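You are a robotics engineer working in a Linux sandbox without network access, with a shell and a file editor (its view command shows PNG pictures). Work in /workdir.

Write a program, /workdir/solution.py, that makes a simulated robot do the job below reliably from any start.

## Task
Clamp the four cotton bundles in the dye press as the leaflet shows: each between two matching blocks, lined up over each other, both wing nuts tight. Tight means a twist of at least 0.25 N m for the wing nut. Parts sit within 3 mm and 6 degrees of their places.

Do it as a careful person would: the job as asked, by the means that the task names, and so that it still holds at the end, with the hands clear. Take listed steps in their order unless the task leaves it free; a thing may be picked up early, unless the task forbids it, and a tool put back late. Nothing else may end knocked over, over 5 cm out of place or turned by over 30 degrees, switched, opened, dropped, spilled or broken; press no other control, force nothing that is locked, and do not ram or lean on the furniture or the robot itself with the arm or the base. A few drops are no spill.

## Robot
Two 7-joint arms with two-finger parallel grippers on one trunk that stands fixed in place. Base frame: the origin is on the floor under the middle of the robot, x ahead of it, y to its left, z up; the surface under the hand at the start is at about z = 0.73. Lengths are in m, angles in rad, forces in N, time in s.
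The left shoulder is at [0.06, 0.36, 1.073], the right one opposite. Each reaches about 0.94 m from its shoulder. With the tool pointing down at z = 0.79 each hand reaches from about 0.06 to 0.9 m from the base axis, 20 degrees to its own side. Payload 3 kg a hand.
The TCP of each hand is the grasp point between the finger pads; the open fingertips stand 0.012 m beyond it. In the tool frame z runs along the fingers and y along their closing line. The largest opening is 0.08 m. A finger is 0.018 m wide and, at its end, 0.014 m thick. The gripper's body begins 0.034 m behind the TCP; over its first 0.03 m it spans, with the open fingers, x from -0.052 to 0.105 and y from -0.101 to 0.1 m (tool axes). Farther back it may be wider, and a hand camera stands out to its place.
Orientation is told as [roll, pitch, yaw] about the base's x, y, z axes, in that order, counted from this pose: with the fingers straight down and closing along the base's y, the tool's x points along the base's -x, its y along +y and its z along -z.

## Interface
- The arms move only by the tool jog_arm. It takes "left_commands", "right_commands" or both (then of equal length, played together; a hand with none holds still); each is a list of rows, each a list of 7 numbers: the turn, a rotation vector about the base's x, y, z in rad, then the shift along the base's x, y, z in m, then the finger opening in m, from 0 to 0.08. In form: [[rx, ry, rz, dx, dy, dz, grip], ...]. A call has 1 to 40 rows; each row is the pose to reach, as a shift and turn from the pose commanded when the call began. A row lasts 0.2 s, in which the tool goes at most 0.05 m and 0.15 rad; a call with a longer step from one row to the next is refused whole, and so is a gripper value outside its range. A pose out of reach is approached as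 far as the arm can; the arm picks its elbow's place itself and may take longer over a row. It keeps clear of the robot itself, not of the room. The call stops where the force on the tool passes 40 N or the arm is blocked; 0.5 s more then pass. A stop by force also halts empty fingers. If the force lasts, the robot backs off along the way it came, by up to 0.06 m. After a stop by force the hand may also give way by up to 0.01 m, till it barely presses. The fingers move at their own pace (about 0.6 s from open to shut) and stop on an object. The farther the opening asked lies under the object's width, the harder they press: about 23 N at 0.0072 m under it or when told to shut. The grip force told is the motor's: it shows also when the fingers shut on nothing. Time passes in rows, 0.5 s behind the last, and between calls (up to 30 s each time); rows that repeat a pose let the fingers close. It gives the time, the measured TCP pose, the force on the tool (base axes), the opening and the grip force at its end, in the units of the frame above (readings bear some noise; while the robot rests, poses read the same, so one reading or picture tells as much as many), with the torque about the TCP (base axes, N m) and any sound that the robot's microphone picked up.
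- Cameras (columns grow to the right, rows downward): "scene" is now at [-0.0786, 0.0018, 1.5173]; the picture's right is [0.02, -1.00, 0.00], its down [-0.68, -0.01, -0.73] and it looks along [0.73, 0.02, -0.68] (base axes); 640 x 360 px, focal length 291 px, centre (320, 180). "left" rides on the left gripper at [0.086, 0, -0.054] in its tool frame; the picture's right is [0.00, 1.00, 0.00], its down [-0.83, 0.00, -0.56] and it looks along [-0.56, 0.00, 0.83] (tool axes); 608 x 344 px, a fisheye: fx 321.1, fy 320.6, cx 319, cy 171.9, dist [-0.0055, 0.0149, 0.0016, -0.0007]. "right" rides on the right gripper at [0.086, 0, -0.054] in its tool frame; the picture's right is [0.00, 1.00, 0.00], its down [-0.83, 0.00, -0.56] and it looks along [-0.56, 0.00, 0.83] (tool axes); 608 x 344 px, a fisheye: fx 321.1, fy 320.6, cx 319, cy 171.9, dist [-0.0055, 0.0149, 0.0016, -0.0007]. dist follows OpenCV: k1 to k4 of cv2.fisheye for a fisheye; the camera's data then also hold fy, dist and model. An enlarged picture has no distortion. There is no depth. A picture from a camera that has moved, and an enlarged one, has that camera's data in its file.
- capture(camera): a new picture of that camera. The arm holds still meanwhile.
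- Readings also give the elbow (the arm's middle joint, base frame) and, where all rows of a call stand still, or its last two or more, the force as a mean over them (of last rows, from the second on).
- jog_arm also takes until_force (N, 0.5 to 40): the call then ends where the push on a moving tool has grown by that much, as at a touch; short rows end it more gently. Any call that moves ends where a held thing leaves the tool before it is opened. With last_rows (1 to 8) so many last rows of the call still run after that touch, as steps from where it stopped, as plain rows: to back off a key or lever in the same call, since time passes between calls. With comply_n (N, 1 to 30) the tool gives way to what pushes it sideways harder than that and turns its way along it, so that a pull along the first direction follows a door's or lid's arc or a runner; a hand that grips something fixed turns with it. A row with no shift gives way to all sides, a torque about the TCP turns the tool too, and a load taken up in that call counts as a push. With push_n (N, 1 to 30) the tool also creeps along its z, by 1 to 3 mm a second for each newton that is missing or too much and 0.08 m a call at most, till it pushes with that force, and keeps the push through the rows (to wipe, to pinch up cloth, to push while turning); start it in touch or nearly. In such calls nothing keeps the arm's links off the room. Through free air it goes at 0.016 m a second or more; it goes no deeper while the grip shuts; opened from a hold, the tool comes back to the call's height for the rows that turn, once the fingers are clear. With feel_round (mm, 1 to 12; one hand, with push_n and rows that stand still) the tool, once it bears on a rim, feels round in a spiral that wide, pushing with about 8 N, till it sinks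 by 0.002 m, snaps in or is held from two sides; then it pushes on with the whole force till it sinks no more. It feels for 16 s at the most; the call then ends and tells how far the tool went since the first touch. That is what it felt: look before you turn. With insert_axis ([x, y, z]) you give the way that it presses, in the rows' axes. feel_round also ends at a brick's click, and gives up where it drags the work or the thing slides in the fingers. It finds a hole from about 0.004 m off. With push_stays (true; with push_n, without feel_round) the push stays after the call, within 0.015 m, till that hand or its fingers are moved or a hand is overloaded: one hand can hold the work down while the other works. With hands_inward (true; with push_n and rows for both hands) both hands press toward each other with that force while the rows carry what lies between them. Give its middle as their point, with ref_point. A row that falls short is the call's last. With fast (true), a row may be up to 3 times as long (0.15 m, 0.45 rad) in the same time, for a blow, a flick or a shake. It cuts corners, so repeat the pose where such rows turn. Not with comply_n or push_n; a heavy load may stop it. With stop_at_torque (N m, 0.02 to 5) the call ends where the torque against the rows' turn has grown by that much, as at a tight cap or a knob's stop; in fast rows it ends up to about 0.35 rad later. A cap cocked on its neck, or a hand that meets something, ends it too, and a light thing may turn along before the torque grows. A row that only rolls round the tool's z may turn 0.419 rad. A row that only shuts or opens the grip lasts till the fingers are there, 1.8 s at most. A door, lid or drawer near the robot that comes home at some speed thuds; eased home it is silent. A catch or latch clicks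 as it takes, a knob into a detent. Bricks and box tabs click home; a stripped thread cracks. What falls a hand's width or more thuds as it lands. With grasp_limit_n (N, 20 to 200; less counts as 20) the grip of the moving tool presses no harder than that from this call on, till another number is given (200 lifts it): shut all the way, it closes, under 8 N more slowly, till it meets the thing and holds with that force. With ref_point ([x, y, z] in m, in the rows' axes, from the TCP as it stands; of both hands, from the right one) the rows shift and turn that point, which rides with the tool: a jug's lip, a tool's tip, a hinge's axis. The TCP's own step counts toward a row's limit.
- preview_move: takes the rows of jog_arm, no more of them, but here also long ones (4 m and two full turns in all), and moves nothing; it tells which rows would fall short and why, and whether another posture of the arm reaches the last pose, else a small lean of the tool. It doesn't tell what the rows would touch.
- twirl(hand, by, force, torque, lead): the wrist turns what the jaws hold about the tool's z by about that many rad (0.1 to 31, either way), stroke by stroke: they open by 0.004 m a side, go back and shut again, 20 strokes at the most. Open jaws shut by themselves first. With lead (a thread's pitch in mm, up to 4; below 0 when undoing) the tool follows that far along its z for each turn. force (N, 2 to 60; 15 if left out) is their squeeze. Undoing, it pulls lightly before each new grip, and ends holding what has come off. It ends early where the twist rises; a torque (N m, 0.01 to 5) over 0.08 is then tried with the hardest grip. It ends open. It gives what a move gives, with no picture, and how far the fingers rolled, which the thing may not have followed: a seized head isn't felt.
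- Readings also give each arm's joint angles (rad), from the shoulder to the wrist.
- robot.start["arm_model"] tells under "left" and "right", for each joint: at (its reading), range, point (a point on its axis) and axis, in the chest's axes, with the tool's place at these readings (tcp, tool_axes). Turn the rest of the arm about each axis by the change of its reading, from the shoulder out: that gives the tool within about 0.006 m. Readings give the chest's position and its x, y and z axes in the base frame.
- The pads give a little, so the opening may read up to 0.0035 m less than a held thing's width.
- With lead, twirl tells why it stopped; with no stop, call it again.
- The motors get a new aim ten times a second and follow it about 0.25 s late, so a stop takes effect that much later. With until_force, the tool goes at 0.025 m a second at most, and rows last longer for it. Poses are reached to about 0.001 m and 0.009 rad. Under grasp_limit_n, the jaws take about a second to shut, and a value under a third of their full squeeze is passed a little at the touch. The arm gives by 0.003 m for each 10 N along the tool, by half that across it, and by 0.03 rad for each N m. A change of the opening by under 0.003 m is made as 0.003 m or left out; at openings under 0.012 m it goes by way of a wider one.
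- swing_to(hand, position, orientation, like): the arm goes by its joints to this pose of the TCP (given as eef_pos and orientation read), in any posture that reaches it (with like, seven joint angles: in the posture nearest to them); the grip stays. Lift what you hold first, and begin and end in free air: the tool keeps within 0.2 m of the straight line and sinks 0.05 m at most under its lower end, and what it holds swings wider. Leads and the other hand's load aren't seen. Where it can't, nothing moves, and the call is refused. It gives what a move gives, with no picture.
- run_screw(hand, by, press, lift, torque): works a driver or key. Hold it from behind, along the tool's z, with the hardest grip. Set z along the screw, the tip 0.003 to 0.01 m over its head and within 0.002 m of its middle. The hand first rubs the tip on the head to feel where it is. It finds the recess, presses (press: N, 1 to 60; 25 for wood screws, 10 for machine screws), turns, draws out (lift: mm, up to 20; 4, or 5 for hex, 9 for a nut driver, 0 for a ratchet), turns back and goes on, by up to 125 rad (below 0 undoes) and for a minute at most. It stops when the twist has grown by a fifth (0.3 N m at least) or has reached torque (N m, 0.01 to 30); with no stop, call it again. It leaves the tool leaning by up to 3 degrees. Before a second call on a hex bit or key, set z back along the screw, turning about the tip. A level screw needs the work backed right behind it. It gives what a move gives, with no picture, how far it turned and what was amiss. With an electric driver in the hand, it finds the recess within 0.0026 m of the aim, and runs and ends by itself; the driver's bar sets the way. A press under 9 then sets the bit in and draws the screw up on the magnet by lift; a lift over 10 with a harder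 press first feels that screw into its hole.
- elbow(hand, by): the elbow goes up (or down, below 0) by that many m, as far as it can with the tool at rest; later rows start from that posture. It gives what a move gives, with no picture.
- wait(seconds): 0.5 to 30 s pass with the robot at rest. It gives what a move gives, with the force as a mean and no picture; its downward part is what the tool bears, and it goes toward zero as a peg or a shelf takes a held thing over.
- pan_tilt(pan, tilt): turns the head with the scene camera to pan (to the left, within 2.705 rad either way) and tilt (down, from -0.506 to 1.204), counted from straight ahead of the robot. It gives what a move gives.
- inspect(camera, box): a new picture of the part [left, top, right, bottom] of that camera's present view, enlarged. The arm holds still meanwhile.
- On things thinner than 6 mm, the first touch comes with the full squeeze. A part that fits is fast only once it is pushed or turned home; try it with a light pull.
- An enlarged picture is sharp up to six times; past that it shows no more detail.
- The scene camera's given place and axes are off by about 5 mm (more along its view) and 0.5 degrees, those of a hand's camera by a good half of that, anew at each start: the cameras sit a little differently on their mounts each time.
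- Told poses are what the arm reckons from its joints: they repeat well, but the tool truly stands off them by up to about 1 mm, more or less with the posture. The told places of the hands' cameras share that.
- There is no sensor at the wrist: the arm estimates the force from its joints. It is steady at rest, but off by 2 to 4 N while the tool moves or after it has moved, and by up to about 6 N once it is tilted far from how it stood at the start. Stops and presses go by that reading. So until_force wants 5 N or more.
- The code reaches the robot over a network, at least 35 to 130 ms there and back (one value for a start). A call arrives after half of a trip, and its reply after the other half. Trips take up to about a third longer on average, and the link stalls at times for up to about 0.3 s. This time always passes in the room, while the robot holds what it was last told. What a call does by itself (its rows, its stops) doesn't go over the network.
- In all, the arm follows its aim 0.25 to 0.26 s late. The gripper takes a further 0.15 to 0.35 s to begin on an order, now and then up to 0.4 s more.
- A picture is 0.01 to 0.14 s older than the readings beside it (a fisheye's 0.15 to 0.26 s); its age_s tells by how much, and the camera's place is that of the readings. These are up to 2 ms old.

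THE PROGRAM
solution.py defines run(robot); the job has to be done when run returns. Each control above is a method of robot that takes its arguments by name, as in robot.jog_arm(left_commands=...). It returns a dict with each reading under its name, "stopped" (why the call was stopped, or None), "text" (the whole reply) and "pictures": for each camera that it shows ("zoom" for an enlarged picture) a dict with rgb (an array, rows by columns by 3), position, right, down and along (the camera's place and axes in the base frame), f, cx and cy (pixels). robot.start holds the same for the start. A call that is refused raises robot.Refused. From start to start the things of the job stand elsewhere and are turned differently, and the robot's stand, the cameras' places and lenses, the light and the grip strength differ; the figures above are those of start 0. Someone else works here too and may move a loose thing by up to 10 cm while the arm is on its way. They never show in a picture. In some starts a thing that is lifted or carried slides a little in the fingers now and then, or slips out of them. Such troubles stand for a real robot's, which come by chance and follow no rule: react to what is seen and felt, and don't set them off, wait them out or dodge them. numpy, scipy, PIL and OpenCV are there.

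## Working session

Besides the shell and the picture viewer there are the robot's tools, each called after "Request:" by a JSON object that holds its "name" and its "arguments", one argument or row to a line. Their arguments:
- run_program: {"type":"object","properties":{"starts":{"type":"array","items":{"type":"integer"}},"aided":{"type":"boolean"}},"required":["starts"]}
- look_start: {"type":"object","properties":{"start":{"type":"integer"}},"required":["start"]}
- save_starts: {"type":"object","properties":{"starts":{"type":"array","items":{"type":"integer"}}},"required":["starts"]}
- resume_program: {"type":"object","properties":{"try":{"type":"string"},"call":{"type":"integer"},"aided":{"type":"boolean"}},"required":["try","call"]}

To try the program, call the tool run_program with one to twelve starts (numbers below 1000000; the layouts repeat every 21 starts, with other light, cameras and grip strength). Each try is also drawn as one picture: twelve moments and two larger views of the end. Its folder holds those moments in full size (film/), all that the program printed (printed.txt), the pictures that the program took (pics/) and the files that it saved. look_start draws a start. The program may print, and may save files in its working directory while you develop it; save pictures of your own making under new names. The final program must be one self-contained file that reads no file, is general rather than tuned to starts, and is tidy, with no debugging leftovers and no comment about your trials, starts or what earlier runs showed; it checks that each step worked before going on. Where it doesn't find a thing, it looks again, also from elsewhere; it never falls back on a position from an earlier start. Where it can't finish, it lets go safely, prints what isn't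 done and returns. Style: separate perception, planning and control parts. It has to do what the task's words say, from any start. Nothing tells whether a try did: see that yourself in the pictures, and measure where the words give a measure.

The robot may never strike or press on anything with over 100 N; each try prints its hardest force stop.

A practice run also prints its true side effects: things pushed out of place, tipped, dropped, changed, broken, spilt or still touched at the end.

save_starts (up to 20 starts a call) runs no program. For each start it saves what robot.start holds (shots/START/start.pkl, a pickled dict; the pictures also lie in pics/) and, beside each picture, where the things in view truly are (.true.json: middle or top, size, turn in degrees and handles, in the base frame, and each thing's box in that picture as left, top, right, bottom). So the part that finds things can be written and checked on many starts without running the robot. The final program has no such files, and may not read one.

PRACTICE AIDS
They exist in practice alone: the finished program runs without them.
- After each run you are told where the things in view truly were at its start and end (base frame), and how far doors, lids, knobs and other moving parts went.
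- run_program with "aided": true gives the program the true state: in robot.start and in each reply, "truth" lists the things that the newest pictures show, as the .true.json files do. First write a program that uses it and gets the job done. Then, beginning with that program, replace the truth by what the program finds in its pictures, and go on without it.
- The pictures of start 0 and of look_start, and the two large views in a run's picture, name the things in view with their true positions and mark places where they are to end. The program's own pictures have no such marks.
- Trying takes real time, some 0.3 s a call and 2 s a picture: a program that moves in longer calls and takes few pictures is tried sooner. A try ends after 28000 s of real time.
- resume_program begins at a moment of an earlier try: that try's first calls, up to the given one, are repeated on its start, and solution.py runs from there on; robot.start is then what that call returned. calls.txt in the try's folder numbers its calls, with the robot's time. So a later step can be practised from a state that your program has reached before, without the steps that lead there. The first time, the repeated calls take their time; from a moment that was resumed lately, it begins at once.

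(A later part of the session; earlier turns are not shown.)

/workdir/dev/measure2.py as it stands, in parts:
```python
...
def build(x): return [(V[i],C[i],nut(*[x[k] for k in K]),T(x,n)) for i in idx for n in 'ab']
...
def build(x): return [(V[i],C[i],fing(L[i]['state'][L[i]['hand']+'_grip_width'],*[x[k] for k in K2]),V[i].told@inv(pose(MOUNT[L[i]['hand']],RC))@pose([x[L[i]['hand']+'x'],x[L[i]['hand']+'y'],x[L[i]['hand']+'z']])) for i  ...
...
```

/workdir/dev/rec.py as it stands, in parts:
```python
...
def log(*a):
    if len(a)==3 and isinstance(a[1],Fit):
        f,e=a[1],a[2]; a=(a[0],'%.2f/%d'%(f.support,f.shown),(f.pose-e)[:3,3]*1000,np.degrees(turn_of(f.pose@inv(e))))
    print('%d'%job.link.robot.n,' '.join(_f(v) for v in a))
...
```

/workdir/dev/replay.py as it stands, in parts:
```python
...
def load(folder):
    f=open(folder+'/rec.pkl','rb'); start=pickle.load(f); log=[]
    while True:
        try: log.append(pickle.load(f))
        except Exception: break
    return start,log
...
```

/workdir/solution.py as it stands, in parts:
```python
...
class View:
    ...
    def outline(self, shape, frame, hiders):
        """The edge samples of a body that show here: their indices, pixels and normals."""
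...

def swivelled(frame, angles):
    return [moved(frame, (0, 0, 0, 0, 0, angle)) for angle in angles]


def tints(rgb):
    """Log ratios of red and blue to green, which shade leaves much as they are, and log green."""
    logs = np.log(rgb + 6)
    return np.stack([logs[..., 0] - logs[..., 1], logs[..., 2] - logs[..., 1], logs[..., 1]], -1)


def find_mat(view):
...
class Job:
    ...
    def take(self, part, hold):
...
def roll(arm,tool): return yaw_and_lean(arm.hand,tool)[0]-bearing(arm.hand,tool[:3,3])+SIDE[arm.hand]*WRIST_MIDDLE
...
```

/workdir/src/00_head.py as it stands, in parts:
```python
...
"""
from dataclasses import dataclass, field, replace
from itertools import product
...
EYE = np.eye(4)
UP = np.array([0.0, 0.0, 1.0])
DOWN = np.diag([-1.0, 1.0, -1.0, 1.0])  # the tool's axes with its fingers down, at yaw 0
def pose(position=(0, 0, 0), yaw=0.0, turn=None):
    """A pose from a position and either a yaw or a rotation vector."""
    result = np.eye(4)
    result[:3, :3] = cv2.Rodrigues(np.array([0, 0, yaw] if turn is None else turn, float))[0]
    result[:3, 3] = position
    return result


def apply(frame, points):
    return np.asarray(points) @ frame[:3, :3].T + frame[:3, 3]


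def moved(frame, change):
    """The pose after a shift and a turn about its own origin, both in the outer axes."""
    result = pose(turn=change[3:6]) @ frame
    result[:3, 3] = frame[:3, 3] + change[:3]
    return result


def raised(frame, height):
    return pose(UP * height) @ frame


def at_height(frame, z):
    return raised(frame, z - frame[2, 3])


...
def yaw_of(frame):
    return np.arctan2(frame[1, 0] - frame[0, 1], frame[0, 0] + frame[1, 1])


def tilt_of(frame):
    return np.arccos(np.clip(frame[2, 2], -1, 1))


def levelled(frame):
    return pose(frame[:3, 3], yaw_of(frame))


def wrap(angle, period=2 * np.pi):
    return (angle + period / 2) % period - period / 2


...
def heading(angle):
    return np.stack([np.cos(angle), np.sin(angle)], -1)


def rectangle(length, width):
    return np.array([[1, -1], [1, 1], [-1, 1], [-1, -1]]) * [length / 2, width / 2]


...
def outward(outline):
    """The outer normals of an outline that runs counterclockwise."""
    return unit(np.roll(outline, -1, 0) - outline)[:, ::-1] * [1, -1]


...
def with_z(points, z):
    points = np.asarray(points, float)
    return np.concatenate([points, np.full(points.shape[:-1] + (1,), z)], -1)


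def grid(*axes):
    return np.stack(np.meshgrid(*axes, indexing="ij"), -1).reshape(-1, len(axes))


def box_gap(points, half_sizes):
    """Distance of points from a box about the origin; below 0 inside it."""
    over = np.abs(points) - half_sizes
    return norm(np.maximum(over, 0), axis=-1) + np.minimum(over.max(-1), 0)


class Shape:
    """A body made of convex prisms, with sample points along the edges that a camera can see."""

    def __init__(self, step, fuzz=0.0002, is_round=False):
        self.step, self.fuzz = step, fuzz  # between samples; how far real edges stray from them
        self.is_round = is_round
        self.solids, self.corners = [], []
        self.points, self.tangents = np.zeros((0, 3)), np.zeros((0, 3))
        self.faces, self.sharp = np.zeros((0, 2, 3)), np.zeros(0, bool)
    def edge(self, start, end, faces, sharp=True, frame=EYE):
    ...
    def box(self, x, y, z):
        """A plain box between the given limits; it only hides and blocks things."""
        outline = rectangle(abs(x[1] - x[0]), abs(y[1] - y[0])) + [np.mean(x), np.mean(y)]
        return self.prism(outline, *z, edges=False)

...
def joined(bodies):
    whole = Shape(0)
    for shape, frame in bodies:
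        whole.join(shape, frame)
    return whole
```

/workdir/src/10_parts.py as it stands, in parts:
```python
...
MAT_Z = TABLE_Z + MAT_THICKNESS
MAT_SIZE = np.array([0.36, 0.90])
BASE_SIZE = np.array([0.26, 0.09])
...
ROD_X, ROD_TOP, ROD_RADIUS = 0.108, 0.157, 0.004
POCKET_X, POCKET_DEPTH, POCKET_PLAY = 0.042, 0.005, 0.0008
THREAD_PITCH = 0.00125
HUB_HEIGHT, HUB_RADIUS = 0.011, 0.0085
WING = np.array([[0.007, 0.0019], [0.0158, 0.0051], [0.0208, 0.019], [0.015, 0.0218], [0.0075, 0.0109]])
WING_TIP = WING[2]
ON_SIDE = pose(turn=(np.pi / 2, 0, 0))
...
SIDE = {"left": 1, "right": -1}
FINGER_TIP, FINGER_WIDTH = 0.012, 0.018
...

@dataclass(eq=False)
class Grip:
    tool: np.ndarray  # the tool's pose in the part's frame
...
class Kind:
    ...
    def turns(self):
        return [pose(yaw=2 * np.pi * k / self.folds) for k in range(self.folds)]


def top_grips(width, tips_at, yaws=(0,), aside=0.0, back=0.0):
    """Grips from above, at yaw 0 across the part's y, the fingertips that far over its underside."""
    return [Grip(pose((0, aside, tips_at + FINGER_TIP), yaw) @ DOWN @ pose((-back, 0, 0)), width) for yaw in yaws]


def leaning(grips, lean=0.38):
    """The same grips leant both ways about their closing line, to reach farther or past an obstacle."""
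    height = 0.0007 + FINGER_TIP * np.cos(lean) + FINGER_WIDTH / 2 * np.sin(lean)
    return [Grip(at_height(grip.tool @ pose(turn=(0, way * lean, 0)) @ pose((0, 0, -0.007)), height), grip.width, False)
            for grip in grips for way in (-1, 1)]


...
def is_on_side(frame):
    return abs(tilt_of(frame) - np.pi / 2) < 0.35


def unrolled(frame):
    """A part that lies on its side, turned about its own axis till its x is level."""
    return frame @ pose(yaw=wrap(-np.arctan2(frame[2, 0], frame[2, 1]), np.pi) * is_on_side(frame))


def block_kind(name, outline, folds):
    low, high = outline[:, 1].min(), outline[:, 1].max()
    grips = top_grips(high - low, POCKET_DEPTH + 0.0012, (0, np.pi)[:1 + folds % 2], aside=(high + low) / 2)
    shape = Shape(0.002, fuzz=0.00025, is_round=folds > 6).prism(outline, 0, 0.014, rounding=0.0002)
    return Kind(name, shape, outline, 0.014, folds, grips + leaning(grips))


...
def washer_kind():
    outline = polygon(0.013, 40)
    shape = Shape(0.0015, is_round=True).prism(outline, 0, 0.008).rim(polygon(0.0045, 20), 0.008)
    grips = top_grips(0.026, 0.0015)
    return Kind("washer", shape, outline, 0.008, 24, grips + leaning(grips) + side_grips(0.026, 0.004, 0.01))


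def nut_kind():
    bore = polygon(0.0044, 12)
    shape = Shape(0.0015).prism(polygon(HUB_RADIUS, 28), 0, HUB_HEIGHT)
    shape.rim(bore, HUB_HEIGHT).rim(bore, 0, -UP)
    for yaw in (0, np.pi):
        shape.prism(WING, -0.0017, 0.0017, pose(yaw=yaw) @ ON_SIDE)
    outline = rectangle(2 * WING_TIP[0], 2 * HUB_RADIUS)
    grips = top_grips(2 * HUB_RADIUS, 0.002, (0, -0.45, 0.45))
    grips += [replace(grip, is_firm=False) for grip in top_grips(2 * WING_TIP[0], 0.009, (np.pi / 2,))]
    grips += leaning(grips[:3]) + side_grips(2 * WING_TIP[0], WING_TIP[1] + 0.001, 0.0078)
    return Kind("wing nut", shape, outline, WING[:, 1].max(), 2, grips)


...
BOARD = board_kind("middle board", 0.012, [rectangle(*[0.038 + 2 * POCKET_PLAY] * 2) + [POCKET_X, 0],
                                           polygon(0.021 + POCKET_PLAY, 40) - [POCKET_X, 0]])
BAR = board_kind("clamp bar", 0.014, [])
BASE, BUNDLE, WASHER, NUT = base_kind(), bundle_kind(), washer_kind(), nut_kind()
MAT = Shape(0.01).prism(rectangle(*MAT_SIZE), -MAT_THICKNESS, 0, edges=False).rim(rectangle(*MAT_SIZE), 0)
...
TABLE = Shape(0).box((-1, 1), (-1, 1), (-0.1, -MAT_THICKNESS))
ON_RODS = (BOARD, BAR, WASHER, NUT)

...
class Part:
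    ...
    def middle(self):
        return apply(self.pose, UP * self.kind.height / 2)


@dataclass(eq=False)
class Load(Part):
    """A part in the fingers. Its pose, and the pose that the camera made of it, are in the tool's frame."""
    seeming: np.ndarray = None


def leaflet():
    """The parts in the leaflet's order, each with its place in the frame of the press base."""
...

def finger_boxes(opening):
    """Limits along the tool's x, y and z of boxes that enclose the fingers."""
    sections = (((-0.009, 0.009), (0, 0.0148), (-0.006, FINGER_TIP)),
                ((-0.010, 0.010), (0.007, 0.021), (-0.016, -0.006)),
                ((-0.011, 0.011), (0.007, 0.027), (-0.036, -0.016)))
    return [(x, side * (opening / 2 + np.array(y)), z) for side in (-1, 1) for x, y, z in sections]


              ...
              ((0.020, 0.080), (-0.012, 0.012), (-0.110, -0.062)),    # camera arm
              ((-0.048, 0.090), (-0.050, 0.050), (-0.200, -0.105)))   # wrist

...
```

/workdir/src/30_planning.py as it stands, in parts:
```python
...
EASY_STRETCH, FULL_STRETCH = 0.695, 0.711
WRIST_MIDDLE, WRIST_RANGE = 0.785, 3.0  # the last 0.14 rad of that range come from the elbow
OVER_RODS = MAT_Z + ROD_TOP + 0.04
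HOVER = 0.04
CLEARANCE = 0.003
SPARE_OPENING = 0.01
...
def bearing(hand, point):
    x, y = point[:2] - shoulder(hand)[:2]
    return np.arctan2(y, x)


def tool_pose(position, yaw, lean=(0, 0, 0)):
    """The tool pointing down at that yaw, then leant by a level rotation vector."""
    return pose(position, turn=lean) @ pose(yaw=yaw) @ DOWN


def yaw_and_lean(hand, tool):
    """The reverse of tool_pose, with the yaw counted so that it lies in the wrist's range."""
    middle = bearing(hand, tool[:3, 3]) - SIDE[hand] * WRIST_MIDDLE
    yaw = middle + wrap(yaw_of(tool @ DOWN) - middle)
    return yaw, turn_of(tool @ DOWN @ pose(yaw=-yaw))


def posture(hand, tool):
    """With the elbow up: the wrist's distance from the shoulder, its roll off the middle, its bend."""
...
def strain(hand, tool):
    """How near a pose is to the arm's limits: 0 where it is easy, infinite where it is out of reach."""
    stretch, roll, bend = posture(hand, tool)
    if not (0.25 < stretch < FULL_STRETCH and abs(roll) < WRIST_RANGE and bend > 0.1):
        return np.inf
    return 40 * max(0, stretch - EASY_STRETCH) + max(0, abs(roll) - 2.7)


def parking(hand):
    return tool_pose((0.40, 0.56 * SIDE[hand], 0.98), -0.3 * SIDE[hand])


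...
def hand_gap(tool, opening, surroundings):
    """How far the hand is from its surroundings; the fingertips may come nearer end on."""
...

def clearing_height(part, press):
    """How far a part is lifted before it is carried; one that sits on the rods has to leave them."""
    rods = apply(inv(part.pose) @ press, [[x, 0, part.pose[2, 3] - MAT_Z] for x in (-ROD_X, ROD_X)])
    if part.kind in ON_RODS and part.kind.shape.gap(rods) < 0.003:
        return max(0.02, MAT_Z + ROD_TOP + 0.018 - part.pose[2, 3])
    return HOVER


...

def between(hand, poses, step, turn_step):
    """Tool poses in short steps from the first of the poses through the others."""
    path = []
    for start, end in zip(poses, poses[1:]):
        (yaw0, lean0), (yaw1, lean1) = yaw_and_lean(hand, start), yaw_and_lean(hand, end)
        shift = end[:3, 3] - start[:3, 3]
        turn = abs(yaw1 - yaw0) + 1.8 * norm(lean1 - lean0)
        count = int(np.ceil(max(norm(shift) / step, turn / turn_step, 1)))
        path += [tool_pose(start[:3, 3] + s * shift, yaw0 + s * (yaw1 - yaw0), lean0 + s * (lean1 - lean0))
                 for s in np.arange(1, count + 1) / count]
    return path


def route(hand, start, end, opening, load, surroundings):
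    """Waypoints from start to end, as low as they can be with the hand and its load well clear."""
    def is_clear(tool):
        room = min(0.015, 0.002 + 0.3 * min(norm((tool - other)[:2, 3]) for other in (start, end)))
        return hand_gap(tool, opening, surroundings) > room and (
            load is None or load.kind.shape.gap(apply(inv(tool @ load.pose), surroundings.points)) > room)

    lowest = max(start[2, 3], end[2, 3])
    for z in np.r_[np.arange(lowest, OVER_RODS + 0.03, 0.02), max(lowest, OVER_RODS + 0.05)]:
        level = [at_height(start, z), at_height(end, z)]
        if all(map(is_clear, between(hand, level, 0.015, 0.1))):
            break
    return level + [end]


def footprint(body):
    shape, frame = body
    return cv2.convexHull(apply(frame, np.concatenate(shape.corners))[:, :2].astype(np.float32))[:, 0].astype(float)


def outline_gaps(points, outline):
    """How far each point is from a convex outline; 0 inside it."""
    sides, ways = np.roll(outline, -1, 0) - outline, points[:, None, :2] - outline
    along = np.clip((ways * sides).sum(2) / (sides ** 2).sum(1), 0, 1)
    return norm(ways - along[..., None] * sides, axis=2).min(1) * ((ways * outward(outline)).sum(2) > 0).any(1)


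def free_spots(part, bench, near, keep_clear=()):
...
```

```bash
cd /workdir
cat > build.sh <<'E'
#!/bin/bash
cd /workdir
if [ -n "$1" ]; then cat src/*.py dev/rec.py "$@" > solution.py; else cat src/*.py | grep -v '^ *log(' > solution.py; fi
python3 -c "import solution"
E
python3 - <<'E'
p='src/00_head.py'; s=open(p).read()
s=s.replace('''def raised(frame, height):''','''def swivelled(frame, angles):
    return [moved(frame, (0, 0, 0, 0, 0, angle)) for angle in angles]


def swung(frame, centre, angle):
    """The pose after a turn about the upright line through the centre."""
    return pose(centre, angle) @ pose(-centre) @ frame


def raised(frame, height):''')
s=s.replace('''class Shape:''','''def hull(points):
    return cv2.convexHull(np.array(points, np.float32)[:, :2].copy())[:, 0].astype(float)


def outline_gaps(points, outline):
    """How far each point is from a convex outline, seen from above; 0 inside it."""
    sides, ways = np.roll(outline, -1, 0) - outline, points[:, None, :2] - outline
    along = np.clip((ways * sides).sum(2) / (sides ** 2).sum(1), 0, 1)
    return norm(ways - along[..., None] * sides, axis=2).min(1) * ((ways * outward(outline)).sum(2) > 0).any(1)


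class Shape:''')
s=s.replace("from dataclasses import","from collections import Counter\nfrom dataclasses import")
open(p,'w').write(s)

p='src/10_parts.py'; s=open(p).read()
s=s.replace("HUB_HEIGHT, HUB_RADIUS = 0.011, 0.0085\n","HUB_HEIGHT, HUB_RADIUS = 0.011, 0.0085\nHUB_FLAT = np.pi / 8  # the fingers settle on a nut's hub at this angle off square to its wings\n")
s=s.replace("top_grips(2 * HUB_RADIUS, 0.002, (0, -0.45, 0.45))","top_grips(2 * HUB_RADIUS, 0.001, (-HUB_FLAT, HUB_FLAT))").replace("leaning(grips[:3])","leaning(grips[:2])")
s=s.replace("grips = top_grips(0.026, 0.0015)","grips = top_grips(0.026, 0.0006)")
s=s.replace('''    grips = top_grips(high - low, POCKET_DEPTH + 0.0012, (0, np.pi)[:1 + folds % 2], aside=(high + low) / 2)
''','''    deep, shallow = (top_grips(high - low, tips_at, (0, np.pi)[:1 + folds % 2], aside=(high + low) / 2)
                     for tips_at in (0.002, POCKET_DEPTH + 0.0008))
''').replace("0.014, folds, grips + leaning(grips))","0.014, folds, deep + shallow + leaning(deep))")
s=s.replace('''ON_RODS =''','''BACKDROP = Shape(0).box((MAT_SIZE[0] / 2 + 0.028, 1), (-1, 1), (0, 1))  # where the leaflet stands
ON_RODS =''')
s=s.replace('''        return apply(self.pose, UP * self.kind.height / 2)
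''','''        return apply(self.pose, UP * self.kind.height / 2)

    @property
    def footprint(self):
        return hull(apply(self.pose, np.concatenate(self.kind.shape.corners)))

    def gap(self, outline):
        return outline_gaps(apply(self.pose, self.kind.shape.points[::3]), outline).min()
''')
s=s.replace('''    seeming: np.ndarray = None
''','''    seeming: np.ndarray = None
    taken_at: np.ndarray = None  # the tool's pose when it gripped the part
''')
a=s.index("@dataclass\nclass Bench"); b=s.index("def finger_boxes")
s=s[:a]+'''STEPS = leaflet()


@dataclass
class Bench:
    """What is known of the things on the table."""
    mat: np.ndarray = None
    press: np.ndarray = None
    stack: list = field(default_factory=list)  # the steps that are done
    loose: list = field(default_factory=list)

    @property
    def to_do(self):
        return [step for step in STEPS if step not in self.stack]

    @property
    def missing(self):
        """How many parts of each kind are neither in the press nor known to lie about."""
        return Counter(step.kind for step in self.to_do) - Counter(part.kind for part in self.loose)

    @property
    def tops(self):
        """The steps that are done and that no later one covers."""
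        def covers(upper, lower):
            way = (upper.pose - lower.pose)[:3, 3]
            return way[2] > 0 and abs(way[0]) < upper.kind.radius

        return [step for step in self.stack if not any(covers(other, step) for other in self.stack)]

    @property
    def base(self):
        return Part(BASE, self.press)

    @property
    def press_body(self):
        return joined([(BASE.shape, EYE)] + [step.body for step in self.stack]), self.press

    def placed(self, step):
        return Part(step.kind, self.press @ step.pose)

    def without(self, *parts):
        return replace(self, loose=[part for part in self.loose if part not in parts],
                       stack=[step for step in self.stack if step not in parts])

    def bodies(self):
        return [self.press_body] + [part.body for part in self.loose] if self.press is not None else []

    def surroundings(self):
        return joined([(shape, self.mat) for shape in (TABLE, MAT, BACKDROP)] + self.bodies())


'''+s[b:]
s=s.replace('''              ((-0.048, 0.090), (-0.050, 0.050), (-0.200, -0.105)))   # wrist''','''              ((-0.048, 0.090), (-0.050, 0.050), (-0.165, -0.105)),   # flange
              ((-0.060, 0.130), (-0.130, 0.130), (-0.270, -0.165)))   # wrist''')
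open(p,'w').write(s)

p='src/30_planning.py'; s=open(p).read()
s=s[:s.index("def clearing_height")]
s=s.replace('''def parking(hand):''','''def reaches(hand, point):
    return posture(hand, tool_pose(point, 0))[0] < (EASY_STRETCH + FULL_STRETCH) / 2


def outstretched(hand, point):
    """Tool poses at the point, first upright, then leaning outward more and more to reach farther."""
    yaw = bearing(hand, point)
    return [tool_pose(point, yaw - SIDE[hand] * turn) @ pose(turn=(0, lean, 0)) for turn, lean in
            [(0, 0), (np.pi / 2, 0), (-np.pi / 2, 0)] + [(np.pi, lean) for lean in np.arange(0, 0.85, 0.1)]]


def parking(hand):''')
s=s.replace('''def yaw_and_lean(hand, tool):
    """The reverse of tool_pose, with the yaw counted so that it lies in the wrist's range."""
    middle = bearing(hand, tool[:3, 3]) - SIDE[hand] * WRIST_MIDDLE
''','''def middle_yaw(hand, point):
    """The tool's yaw at that point when the wrist is in the middle of its range."""
    return bearing(hand, point) - SIDE[hand] * WRIST_MIDDLE


def yaw_and_lean(hand, tool):
    """The reverse of tool_pose, with the yaw counted so that it lies in the wrist's range."""
    middle = middle_yaw(hand, tool[:3, 3])
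''')
s+='''def between(hand, poses, step, turn_step):
    """Tool poses in short steps from the first of the poses through the others."""
    path = []
    for start, end in zip(poses, poses[1:]):
        (yaw0, lean0), (yaw1, lean1) = yaw_and_lean(hand, start), yaw_and_lean(hand, end)
        shift = end[:3, 3] - start[:3, 3]
        turn = abs(yaw1 - yaw0) + 1.8 * norm(lean1 - lean0)
        count = int(np.ceil(max(norm(shift) / step, turn / turn_step, 1)))
        path += [tool_pose(start[:3, 3] + s * shift, yaw0 + s * (yaw1 - yaw0), lean0 + s * (lean1 - lean0))
                 for s in np.arange(1, count + 1) / count]
    return path


def route(hand, start, end, opening, load, surroundings):
    """Waypoints from start to end, as low as they can be with the hand and its load well clear."""
    def is_clear(tool):
        room = min(0.015, 0.002 + 0.3 * min(norm((tool - other)[:2, 3]) for other in (start, end)))
        return hand_gap(tool, opening, surroundings) > room and (
            load is None or load.kind.shape.gap(apply(inv(tool @ load.pose), surroundings.points)) > room)

    lowest = max(start[2, 3], end[2, 3])
    for z in np.r_[np.arange(lowest, OVER_RODS + 0.03, 0.02), max(lowest, OVER_RODS + 0.05)]:
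        level = [at_height(start, z), at_height(end, z)]
        if all(map(is_clear, between(hand, level, 0.015, 0.1))):
            break
    return level + [end]


def clearing_height(part, press):
    """How far a part is lifted before it is carried; one that sits on the rods has to leave them."""
    rods = apply(inv(part.pose) @ press, [[x, 0, part.pose[2, 3] - MAT_Z] for x in (-ROD_X, ROD_X)])
    if part.kind in ON_RODS and part.kind.shape.gap(rods) < 0.003:
        return max(0.02, MAT_Z + ROD_TOP + 0.018 - part.pose[2, 3])
    return HOVER


# ---- Gripping and moving parts

@dataclass
class Hold:
    """A way for a hand to hold a part that lies at a pose."""
    hand: str
    grip: Grip
    pose: np.ndarray
    cost: float

    @property
    def tool(self):
        return self.pose @ self.grip.tool

    @property
    def opening(self):
        return self.grip.width + SPARE_OPENING


def holds(part, surroundings, hands, grips):
    """The holds on a part that are in reach and leave the open hand clear; deep, firm ones cost least."""
    found = []
    for frame, grip in product([unrolled(part.pose) @ turn for turn in part.kind.turns()], grips):
        tool = frame @ grip.tool
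        if tilt_of(tool @ DOWN) > 1.1:
            continue
        able = [Hold(hand, grip, frame, strain(hand, tool) + 20 * grip.tool[2, 3] + (not grip.is_firm))
                for hand in hands]
        able = [hold for hold in able if hold.cost < np.inf]
        gap = hand_gap(tool, able[0].opening, surroundings) if able else 0
        if gap >= CLEARANCE:
            found += [replace(hold, cost=hold.cost + 300 * max(0, 0.004 - gap)) for hold in able]
    return found


def firm_grips(part):
    return [grip for grip in part.kind.grips if grip.is_firm and tilt_of(part.pose) < 0.01]


@dataclass
class Transfer:
    part: Part
    take: Hold
    put: Hold

    @property
    def cost(self):
        turn = yaw_and_lean(self.take.hand, self.take.tool)[0] - yaw_and_lean(self.put.hand, self.put.tool)[0]
        return self.take.cost + self.put.cost + 0.2 * abs(turn) + norm((self.take.pose - self.put.pose)[:3, 3])


def best_transfer(parts, goals, bench, firm=True):
    """The cheapest way to bring one of the parts to one of the goal poses in one go, or None."""
    transfers = []
    for part in parts:
        surroundings = bench.without(part).surroundings()
        takes = holds(part, surroundings, HANDS, firm_grips(part) if firm else part.kind.grips)
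        hands, grips = {take.hand for take in takes}, {take.grip for take in takes}
        puts = [hold for goal in goals for hold in holds(Part(part.kind, goal), surroundings, hands, grips)]
        transfers += [Transfer(part, take, put) for take, put in product(takes, puts)
                      if take.hand == put.hand and take.grip is put.grip]
    return min(transfers, key=lambda transfer: transfer.cost, default=None)


def goal_poses(step, press):
    """The poses that a step allows; a nut can be set on at any turn."""
    return swivelled(press @ step.pose, np.arange(6 if step.kind is NUT else 1) * np.pi / 6)


def free_spots(part, bench, keep_clear):
    """Spots to set a part down on; first those that are near, roomy and away from the table's edge."""
    radius = min(part.kind.radius, 0.05)
    local = grid(*[np.linspace(-far, far, round(far / 0.004)) for far in MAT_SIZE / 2 - radius - 0.004])
    spots = apply(bench.mat, with_z(local, 0))
    outlines = [other.footprint for other in [bench.base, *bench.loose] if other is not part]
    room = np.min([outline_gaps(spots, outline) for outline in [*outlines, *keep_clear]], 0) - radius
    costs = (norm(spots - part.middle, axis=1) + 25 * np.maximum(0, 0.03 - room)
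             + 15 * np.maximum(0, 0.07 - local[:, 0] - MAT_SIZE[0] / 2))
    spots = spots[[index for index in np.argsort(costs) if room[index] > 0.01]]
    while len(spots):
        yield spots[0]
        spots = spots[norm(spots - spots[0], axis=1) > 0.025]
    for step in bench.stack:
        if step.kind is BAR and not is_on_side(part.pose):
            yield apply(bench.press @ step.pose, UP * BAR.height)


def best_move(part, bench, suits, keep_clear=()):
    """A transfer that leaves a part upright on a free spot that suits it, or None.

    A part that lies on its side is let go while it still leans, and tips upright by itself.
    """
    kind, foot = part.kind, np.abs(part.kind.outline[:, 1]).max()
    release = pose((0, -foot, 0.008), turn=(0.57, 0, 0)) @ pose((0, foot, 0)) if is_on_side(part.pose) else EYE
    if is_on_side(part.pose) and kind is WASHER:
        release = pose((0, -foot, 0.002), turn=(0.9, 0, 0)) @ pose((0, foot, 0))
    for spot in free_spots(part, bench, keep_clear):
        if any(reaches(hand, spot + UP * FINGER_TIP) for hand in HANDS):
            rests = [Part(kind, pose(spot, yaw)) for yaw in np.arange(0, 2 * np.pi / kind.folds - 0.01, np.pi / 6)]
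            goals = [rest.pose @ release for rest in rests if suits(rest)
                     and all(other.gap(rest.footprint) > 0.005 for other in bench.without(part).loose)]
            transfer = best_transfer([part], goals, bench, firm=False) if goals else None
            if transfer:
                return transfer
    return None


def best_relay(part, goals, bench):
    """A move after which the part can be brought to one of the goals in one go."""
    return best_move(part, bench, lambda rest: best_transfer([rest], goals, bench.without(part)))


def stays_handy(part, bench):
    """Whether a part can still be gripped firmly when the press is full."""
    return bool(holds(part, replace(bench.without(part), stack=STEPS).surroundings(), HANDS,
                      firm_grips(part) or part.kind.grips))


def best_stowing(part, bench, keep_clear=(), press=None):
    """A move out of the way, to where the part stays handy with the press at that pose."""
    later = replace(bench.without(part), press=bench.press if press is None else press)
    return best_move(part, bench, lambda rest: stays_handy(rest, later), keep_clear)


def in_the_way(outlines, parts, margin):
    return [part for part in parts if any(part.gap(outline) < margin for outline in outlines)]


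# ---- Dragging a part that can't be gripped where it lies

@dataclass
class Drag:
    """The shut fingers press on a part's top at the tool pose and slide it along the way."""
    hand: str
    tool: np.ndarray
    way: np.ndarray
    swept: np.ndarray
    blockers: list


def fingertip_poses(hand, point):
    """Tool poses with the lowest edge of the shut fingers on the point."""
    for tool in outstretched(hand, point):
        yield tool @ pose((FINGER_WIDTH / 2 * (tool[2, 0] > 0.01), 0, -FINGER_TIP))


def best_drag(part, bench):
    """The shortest drag, past the fewest other parts, after which a part can be gripped with ease."""
    kind, others = part.kind, bench.without(part).loose
    fixed = replace(bench, loose=[]).surroundings()

    def is_handy(way):
        rest = Part(kind, at_height(levelled(pose(way) @ part.pose), MAT_Z))
        return (box_gap(apply(inv(bench.mat), rest.middle)[:2], MAT_SIZE / 2) < -0.03
                and any(strain(hold.hand, hold.tool) == 0 for hold in holds(rest, fixed, HANDS, firm_grips(rest))))

    drags = []
    for direction in with_z(heading(yaw_of(bench.mat) + np.arange(12) * np.pi / 6), 0):
        length = next((length for length in np.arange(0, 0.2, 0.01) if is_handy(length * direction)), None)
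        if length is None:
            continue
        way = (length + 0.005 + 0.03 * (tilt_of(part.pose) > 0.01)) * direction
        swept = hull(np.r_[part.footprint, part.footprint + way[:2]])
        if bench.base.gap(swept) < min(0.005, bench.base.gap(part.footprint)):
            continue
        point = apply(part.pose, UP * kind.height) + min(0.012, 0.2 * kind.radius) * direction
        options = [(tilt_of(tool @ DOWN), hand, tool) for hand in HANDS for tool in fingertip_poses(hand, point)]
        for _, hand, tool in sorted(options, key=lambda option: option[0]):
            path = [pose(share * way) @ tool for share in np.linspace(0, 1, 5)]
            if all(strain(hand, frame) < 0.5 and hand_gap(frame, 0, fixed) > CLEARANCE for frame in path):
                blockers = [other for other in others if other.gap(swept) < 0.024
                            or min(hand_gap(frame, 0, joined([other.body])) for frame in path) < CLEARANCE]
                drags.append(Drag(hand, tool, way, swept, blockers))
                break
    return min(drags, key=lambda drag: norm(drag.way) + 0.02 * len(drag.blockers), default=None)


# ---- Walking the press into reach

@dataclass
class Stride:
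    """One end of the press is lifted by its rod, pulled, swung about the other end and pulled again."""
    end: int
    first_pull: float
    yaw: float
    last_pull: float

    def poses(self, press):
        def pulled(frame, length):
            return [frame @ pose((self.end * way, 0, 0)) for way in np.linspace(0, length, 2 + int(length / 0.04))]

        path = pulled(press, self.first_pull)
        heel, swing = apply(path[-1], (-self.end * BASE_SIZE[0] / 2, 0, 0)), wrap(self.yaw - yaw_of(press))
        path += [swung(path[-1], heel, angle) for angle in np.linspace(0, swing, 2 + int(abs(swing) / 0.1))[1:]]
        return path + pulled(path[-1], self.last_pull)[1:]

    def tool_path(self, press):
        """The hand that can do it with the least lean, and its poses; None if neither can."""
        rod = apply(press, (self.end * ROD_X, 0, ROD_TOP - 0.014))
        options = [(tilt_of(tool @ DOWN) + posture(hand, tool)[0], hand, tool)
                   for hand in HANDS for tool in outstretched(hand, rod)]
        for _, hand, tool in sorted(options, key=lambda option: option[0]):
            path = [frame @ inv(press) @ tool for frame in self.poses(press)]
            if all(strain(hand, frame) < 0.4 for frame in path):
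                return hand, path
        return None


@dataclass
class Walk:
    goal: np.ndarray
    strides: list
    swept: list
    blockers: list
    cost: float


def walks_to(goal, bench):
    """The ways to bring the press to the goal in two strides."""
    length, press = BASE_SIZE[0], bench.press
    for end, overshoot in product((-1, 1), np.arange(0, 0.13, 0.015)):
        way = apply(inv(press) @ goal, (end * (length / 2 + overshoot), 0, 0)) * end + (length / 2, 0, 0)
        swing = np.arcsin(np.clip(way[1] / length, -1, 1))
        pull = way[0] - length * np.cos(swing)
        if abs(way[1]) > length or pull < -0.003:
            continue
        first = Stride(end, max(0, pull), yaw_of(press) + swing, 0)
        second, path = Stride(-end, 0, yaw_of(goal), overshoot), first.poses(press)
        if first.tool_path(press) and second.tool_path(path[-1]):
            swept = [Part(BASE, frame).footprint for frame in path + second.poses(path[-1])]
            blockers = in_the_way(swept, bench.loose, 0.007)
            effort = sum(1 + 40 * part.kind.radius for part in blockers) + 3 * (pull + overshoot) + abs(swing)
            yield Walk(goal, [first, second], swept, blockers, 3 + effort)


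def awkwardness(press, bench):
    """How many parts would have to be passed from hand to hand with the press there; infinite if out of reach."""
    total = 0
    for step in STEPS:
        place = apply(press @ step.pose, UP * FINGER_TIP)
        putters = {hand for hand in HANDS if reaches(hand, place)}
        takers = {hand for hand in HANDS for part in bench.loose if part.kind is step.kind
                  and (SIDE[hand] * part.middle[1] > 0 or reaches(hand, part.middle))}
        if not putters or (takers and not putters & takers):
            total += 1 if putters and step.kind not in (BOARD, BAR) else np.inf
    return total


def best_walk(bench):
    """The walk that brings the press to where it saves the most work; None where it is best left."""
    goals = [pose((x, y, MAT_Z), yaw) for x, y, yaw in
             grid(np.arange(0.6, 0.765, 0.01), np.arange(-0.06, 0.065, 0.015), (-np.pi / 2, np.pi / 2))]
    goals = [goal for goal in goals if outline_gaps(Part(BASE, goal).footprint, mat_outline(bench.mat)).max() < 0.005]
    costs = [awkwardness(goal, bench) + 5 * norm((goal - bench.press)[:3, 3]) for goal in goals]
    best, least = None, awkwardness(bench.press, bench)
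    for cost, goal in sorted(zip(costs, goals), key=lambda entry: entry[0])[:24]:
        for walk in walks_to(goal, bench) if cost + 3 < least else ():
            if cost + walk.cost < least:
                best, least = walk, cost + walk.cost
    return best


# ---- Turning the nuts

def stroke_start(hand, nut):
    """The tool pose on a nut's hub from which the wrist has the most room for half a turn clockwise."""
    hub = nut[:3, 3] + UP * (FINGER_TIP + 0.0035)
    best = middle_yaw(hand, hub) + np.pi / 2 - 0.3
    return tool_pose(hub, best + wrap(yaw_of(nut) - HUB_FLAT - best, np.pi))


'''
open(p,'w').write(s)
p='src/10_parts.py'; s=open(p).read()
s=s.replace('''STEPS = leaflet()
''','''STEPS = leaflet()


def mat_outline(mat):
    return apply(mat, with_z(rectangle(*MAT_SIZE), 0))[:, :2]
''')
open(p,'w').write(s)
E
```

```text
(no output)
```

```bash
cd /workdir && ls && cat build.sh && wc -l src/* dev/*
```

```text
build.sh
dev
pics
runs
shots
solution.py
src
start0
#!/bin/bash
cd /workdir
if [ -n "$1" ]; then cat src/*.py dev/rec.py "$@" > solution.py; else cat src/*.py | grep -v '^ *log(' > solution.py; fi
python3 -c "import solution"
   232 src/00_head.py
   293 src/10_parts.py
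   498 src/20_perception.py
   405 src/30_planning.py
   128 src/40_control.py
   134 src/50_job.py
    50 dev/base0.py
    99 dev/core0.py
    53 dev/measure.py
    52 dev/measure2.py
    53 dev/rec.py
    81 dev/replay.py
    12 dev/resid.py
    12 dev/sheet.py
    30 dev/t_right.py
    20 dev/t_stack.py
    11 dev/t_survey.py
    62 dev/t_thread.py
    74 dev/t_x.py
    23 dev/v_survey.py
   332 dev/x5.pkl
  2654 total
```

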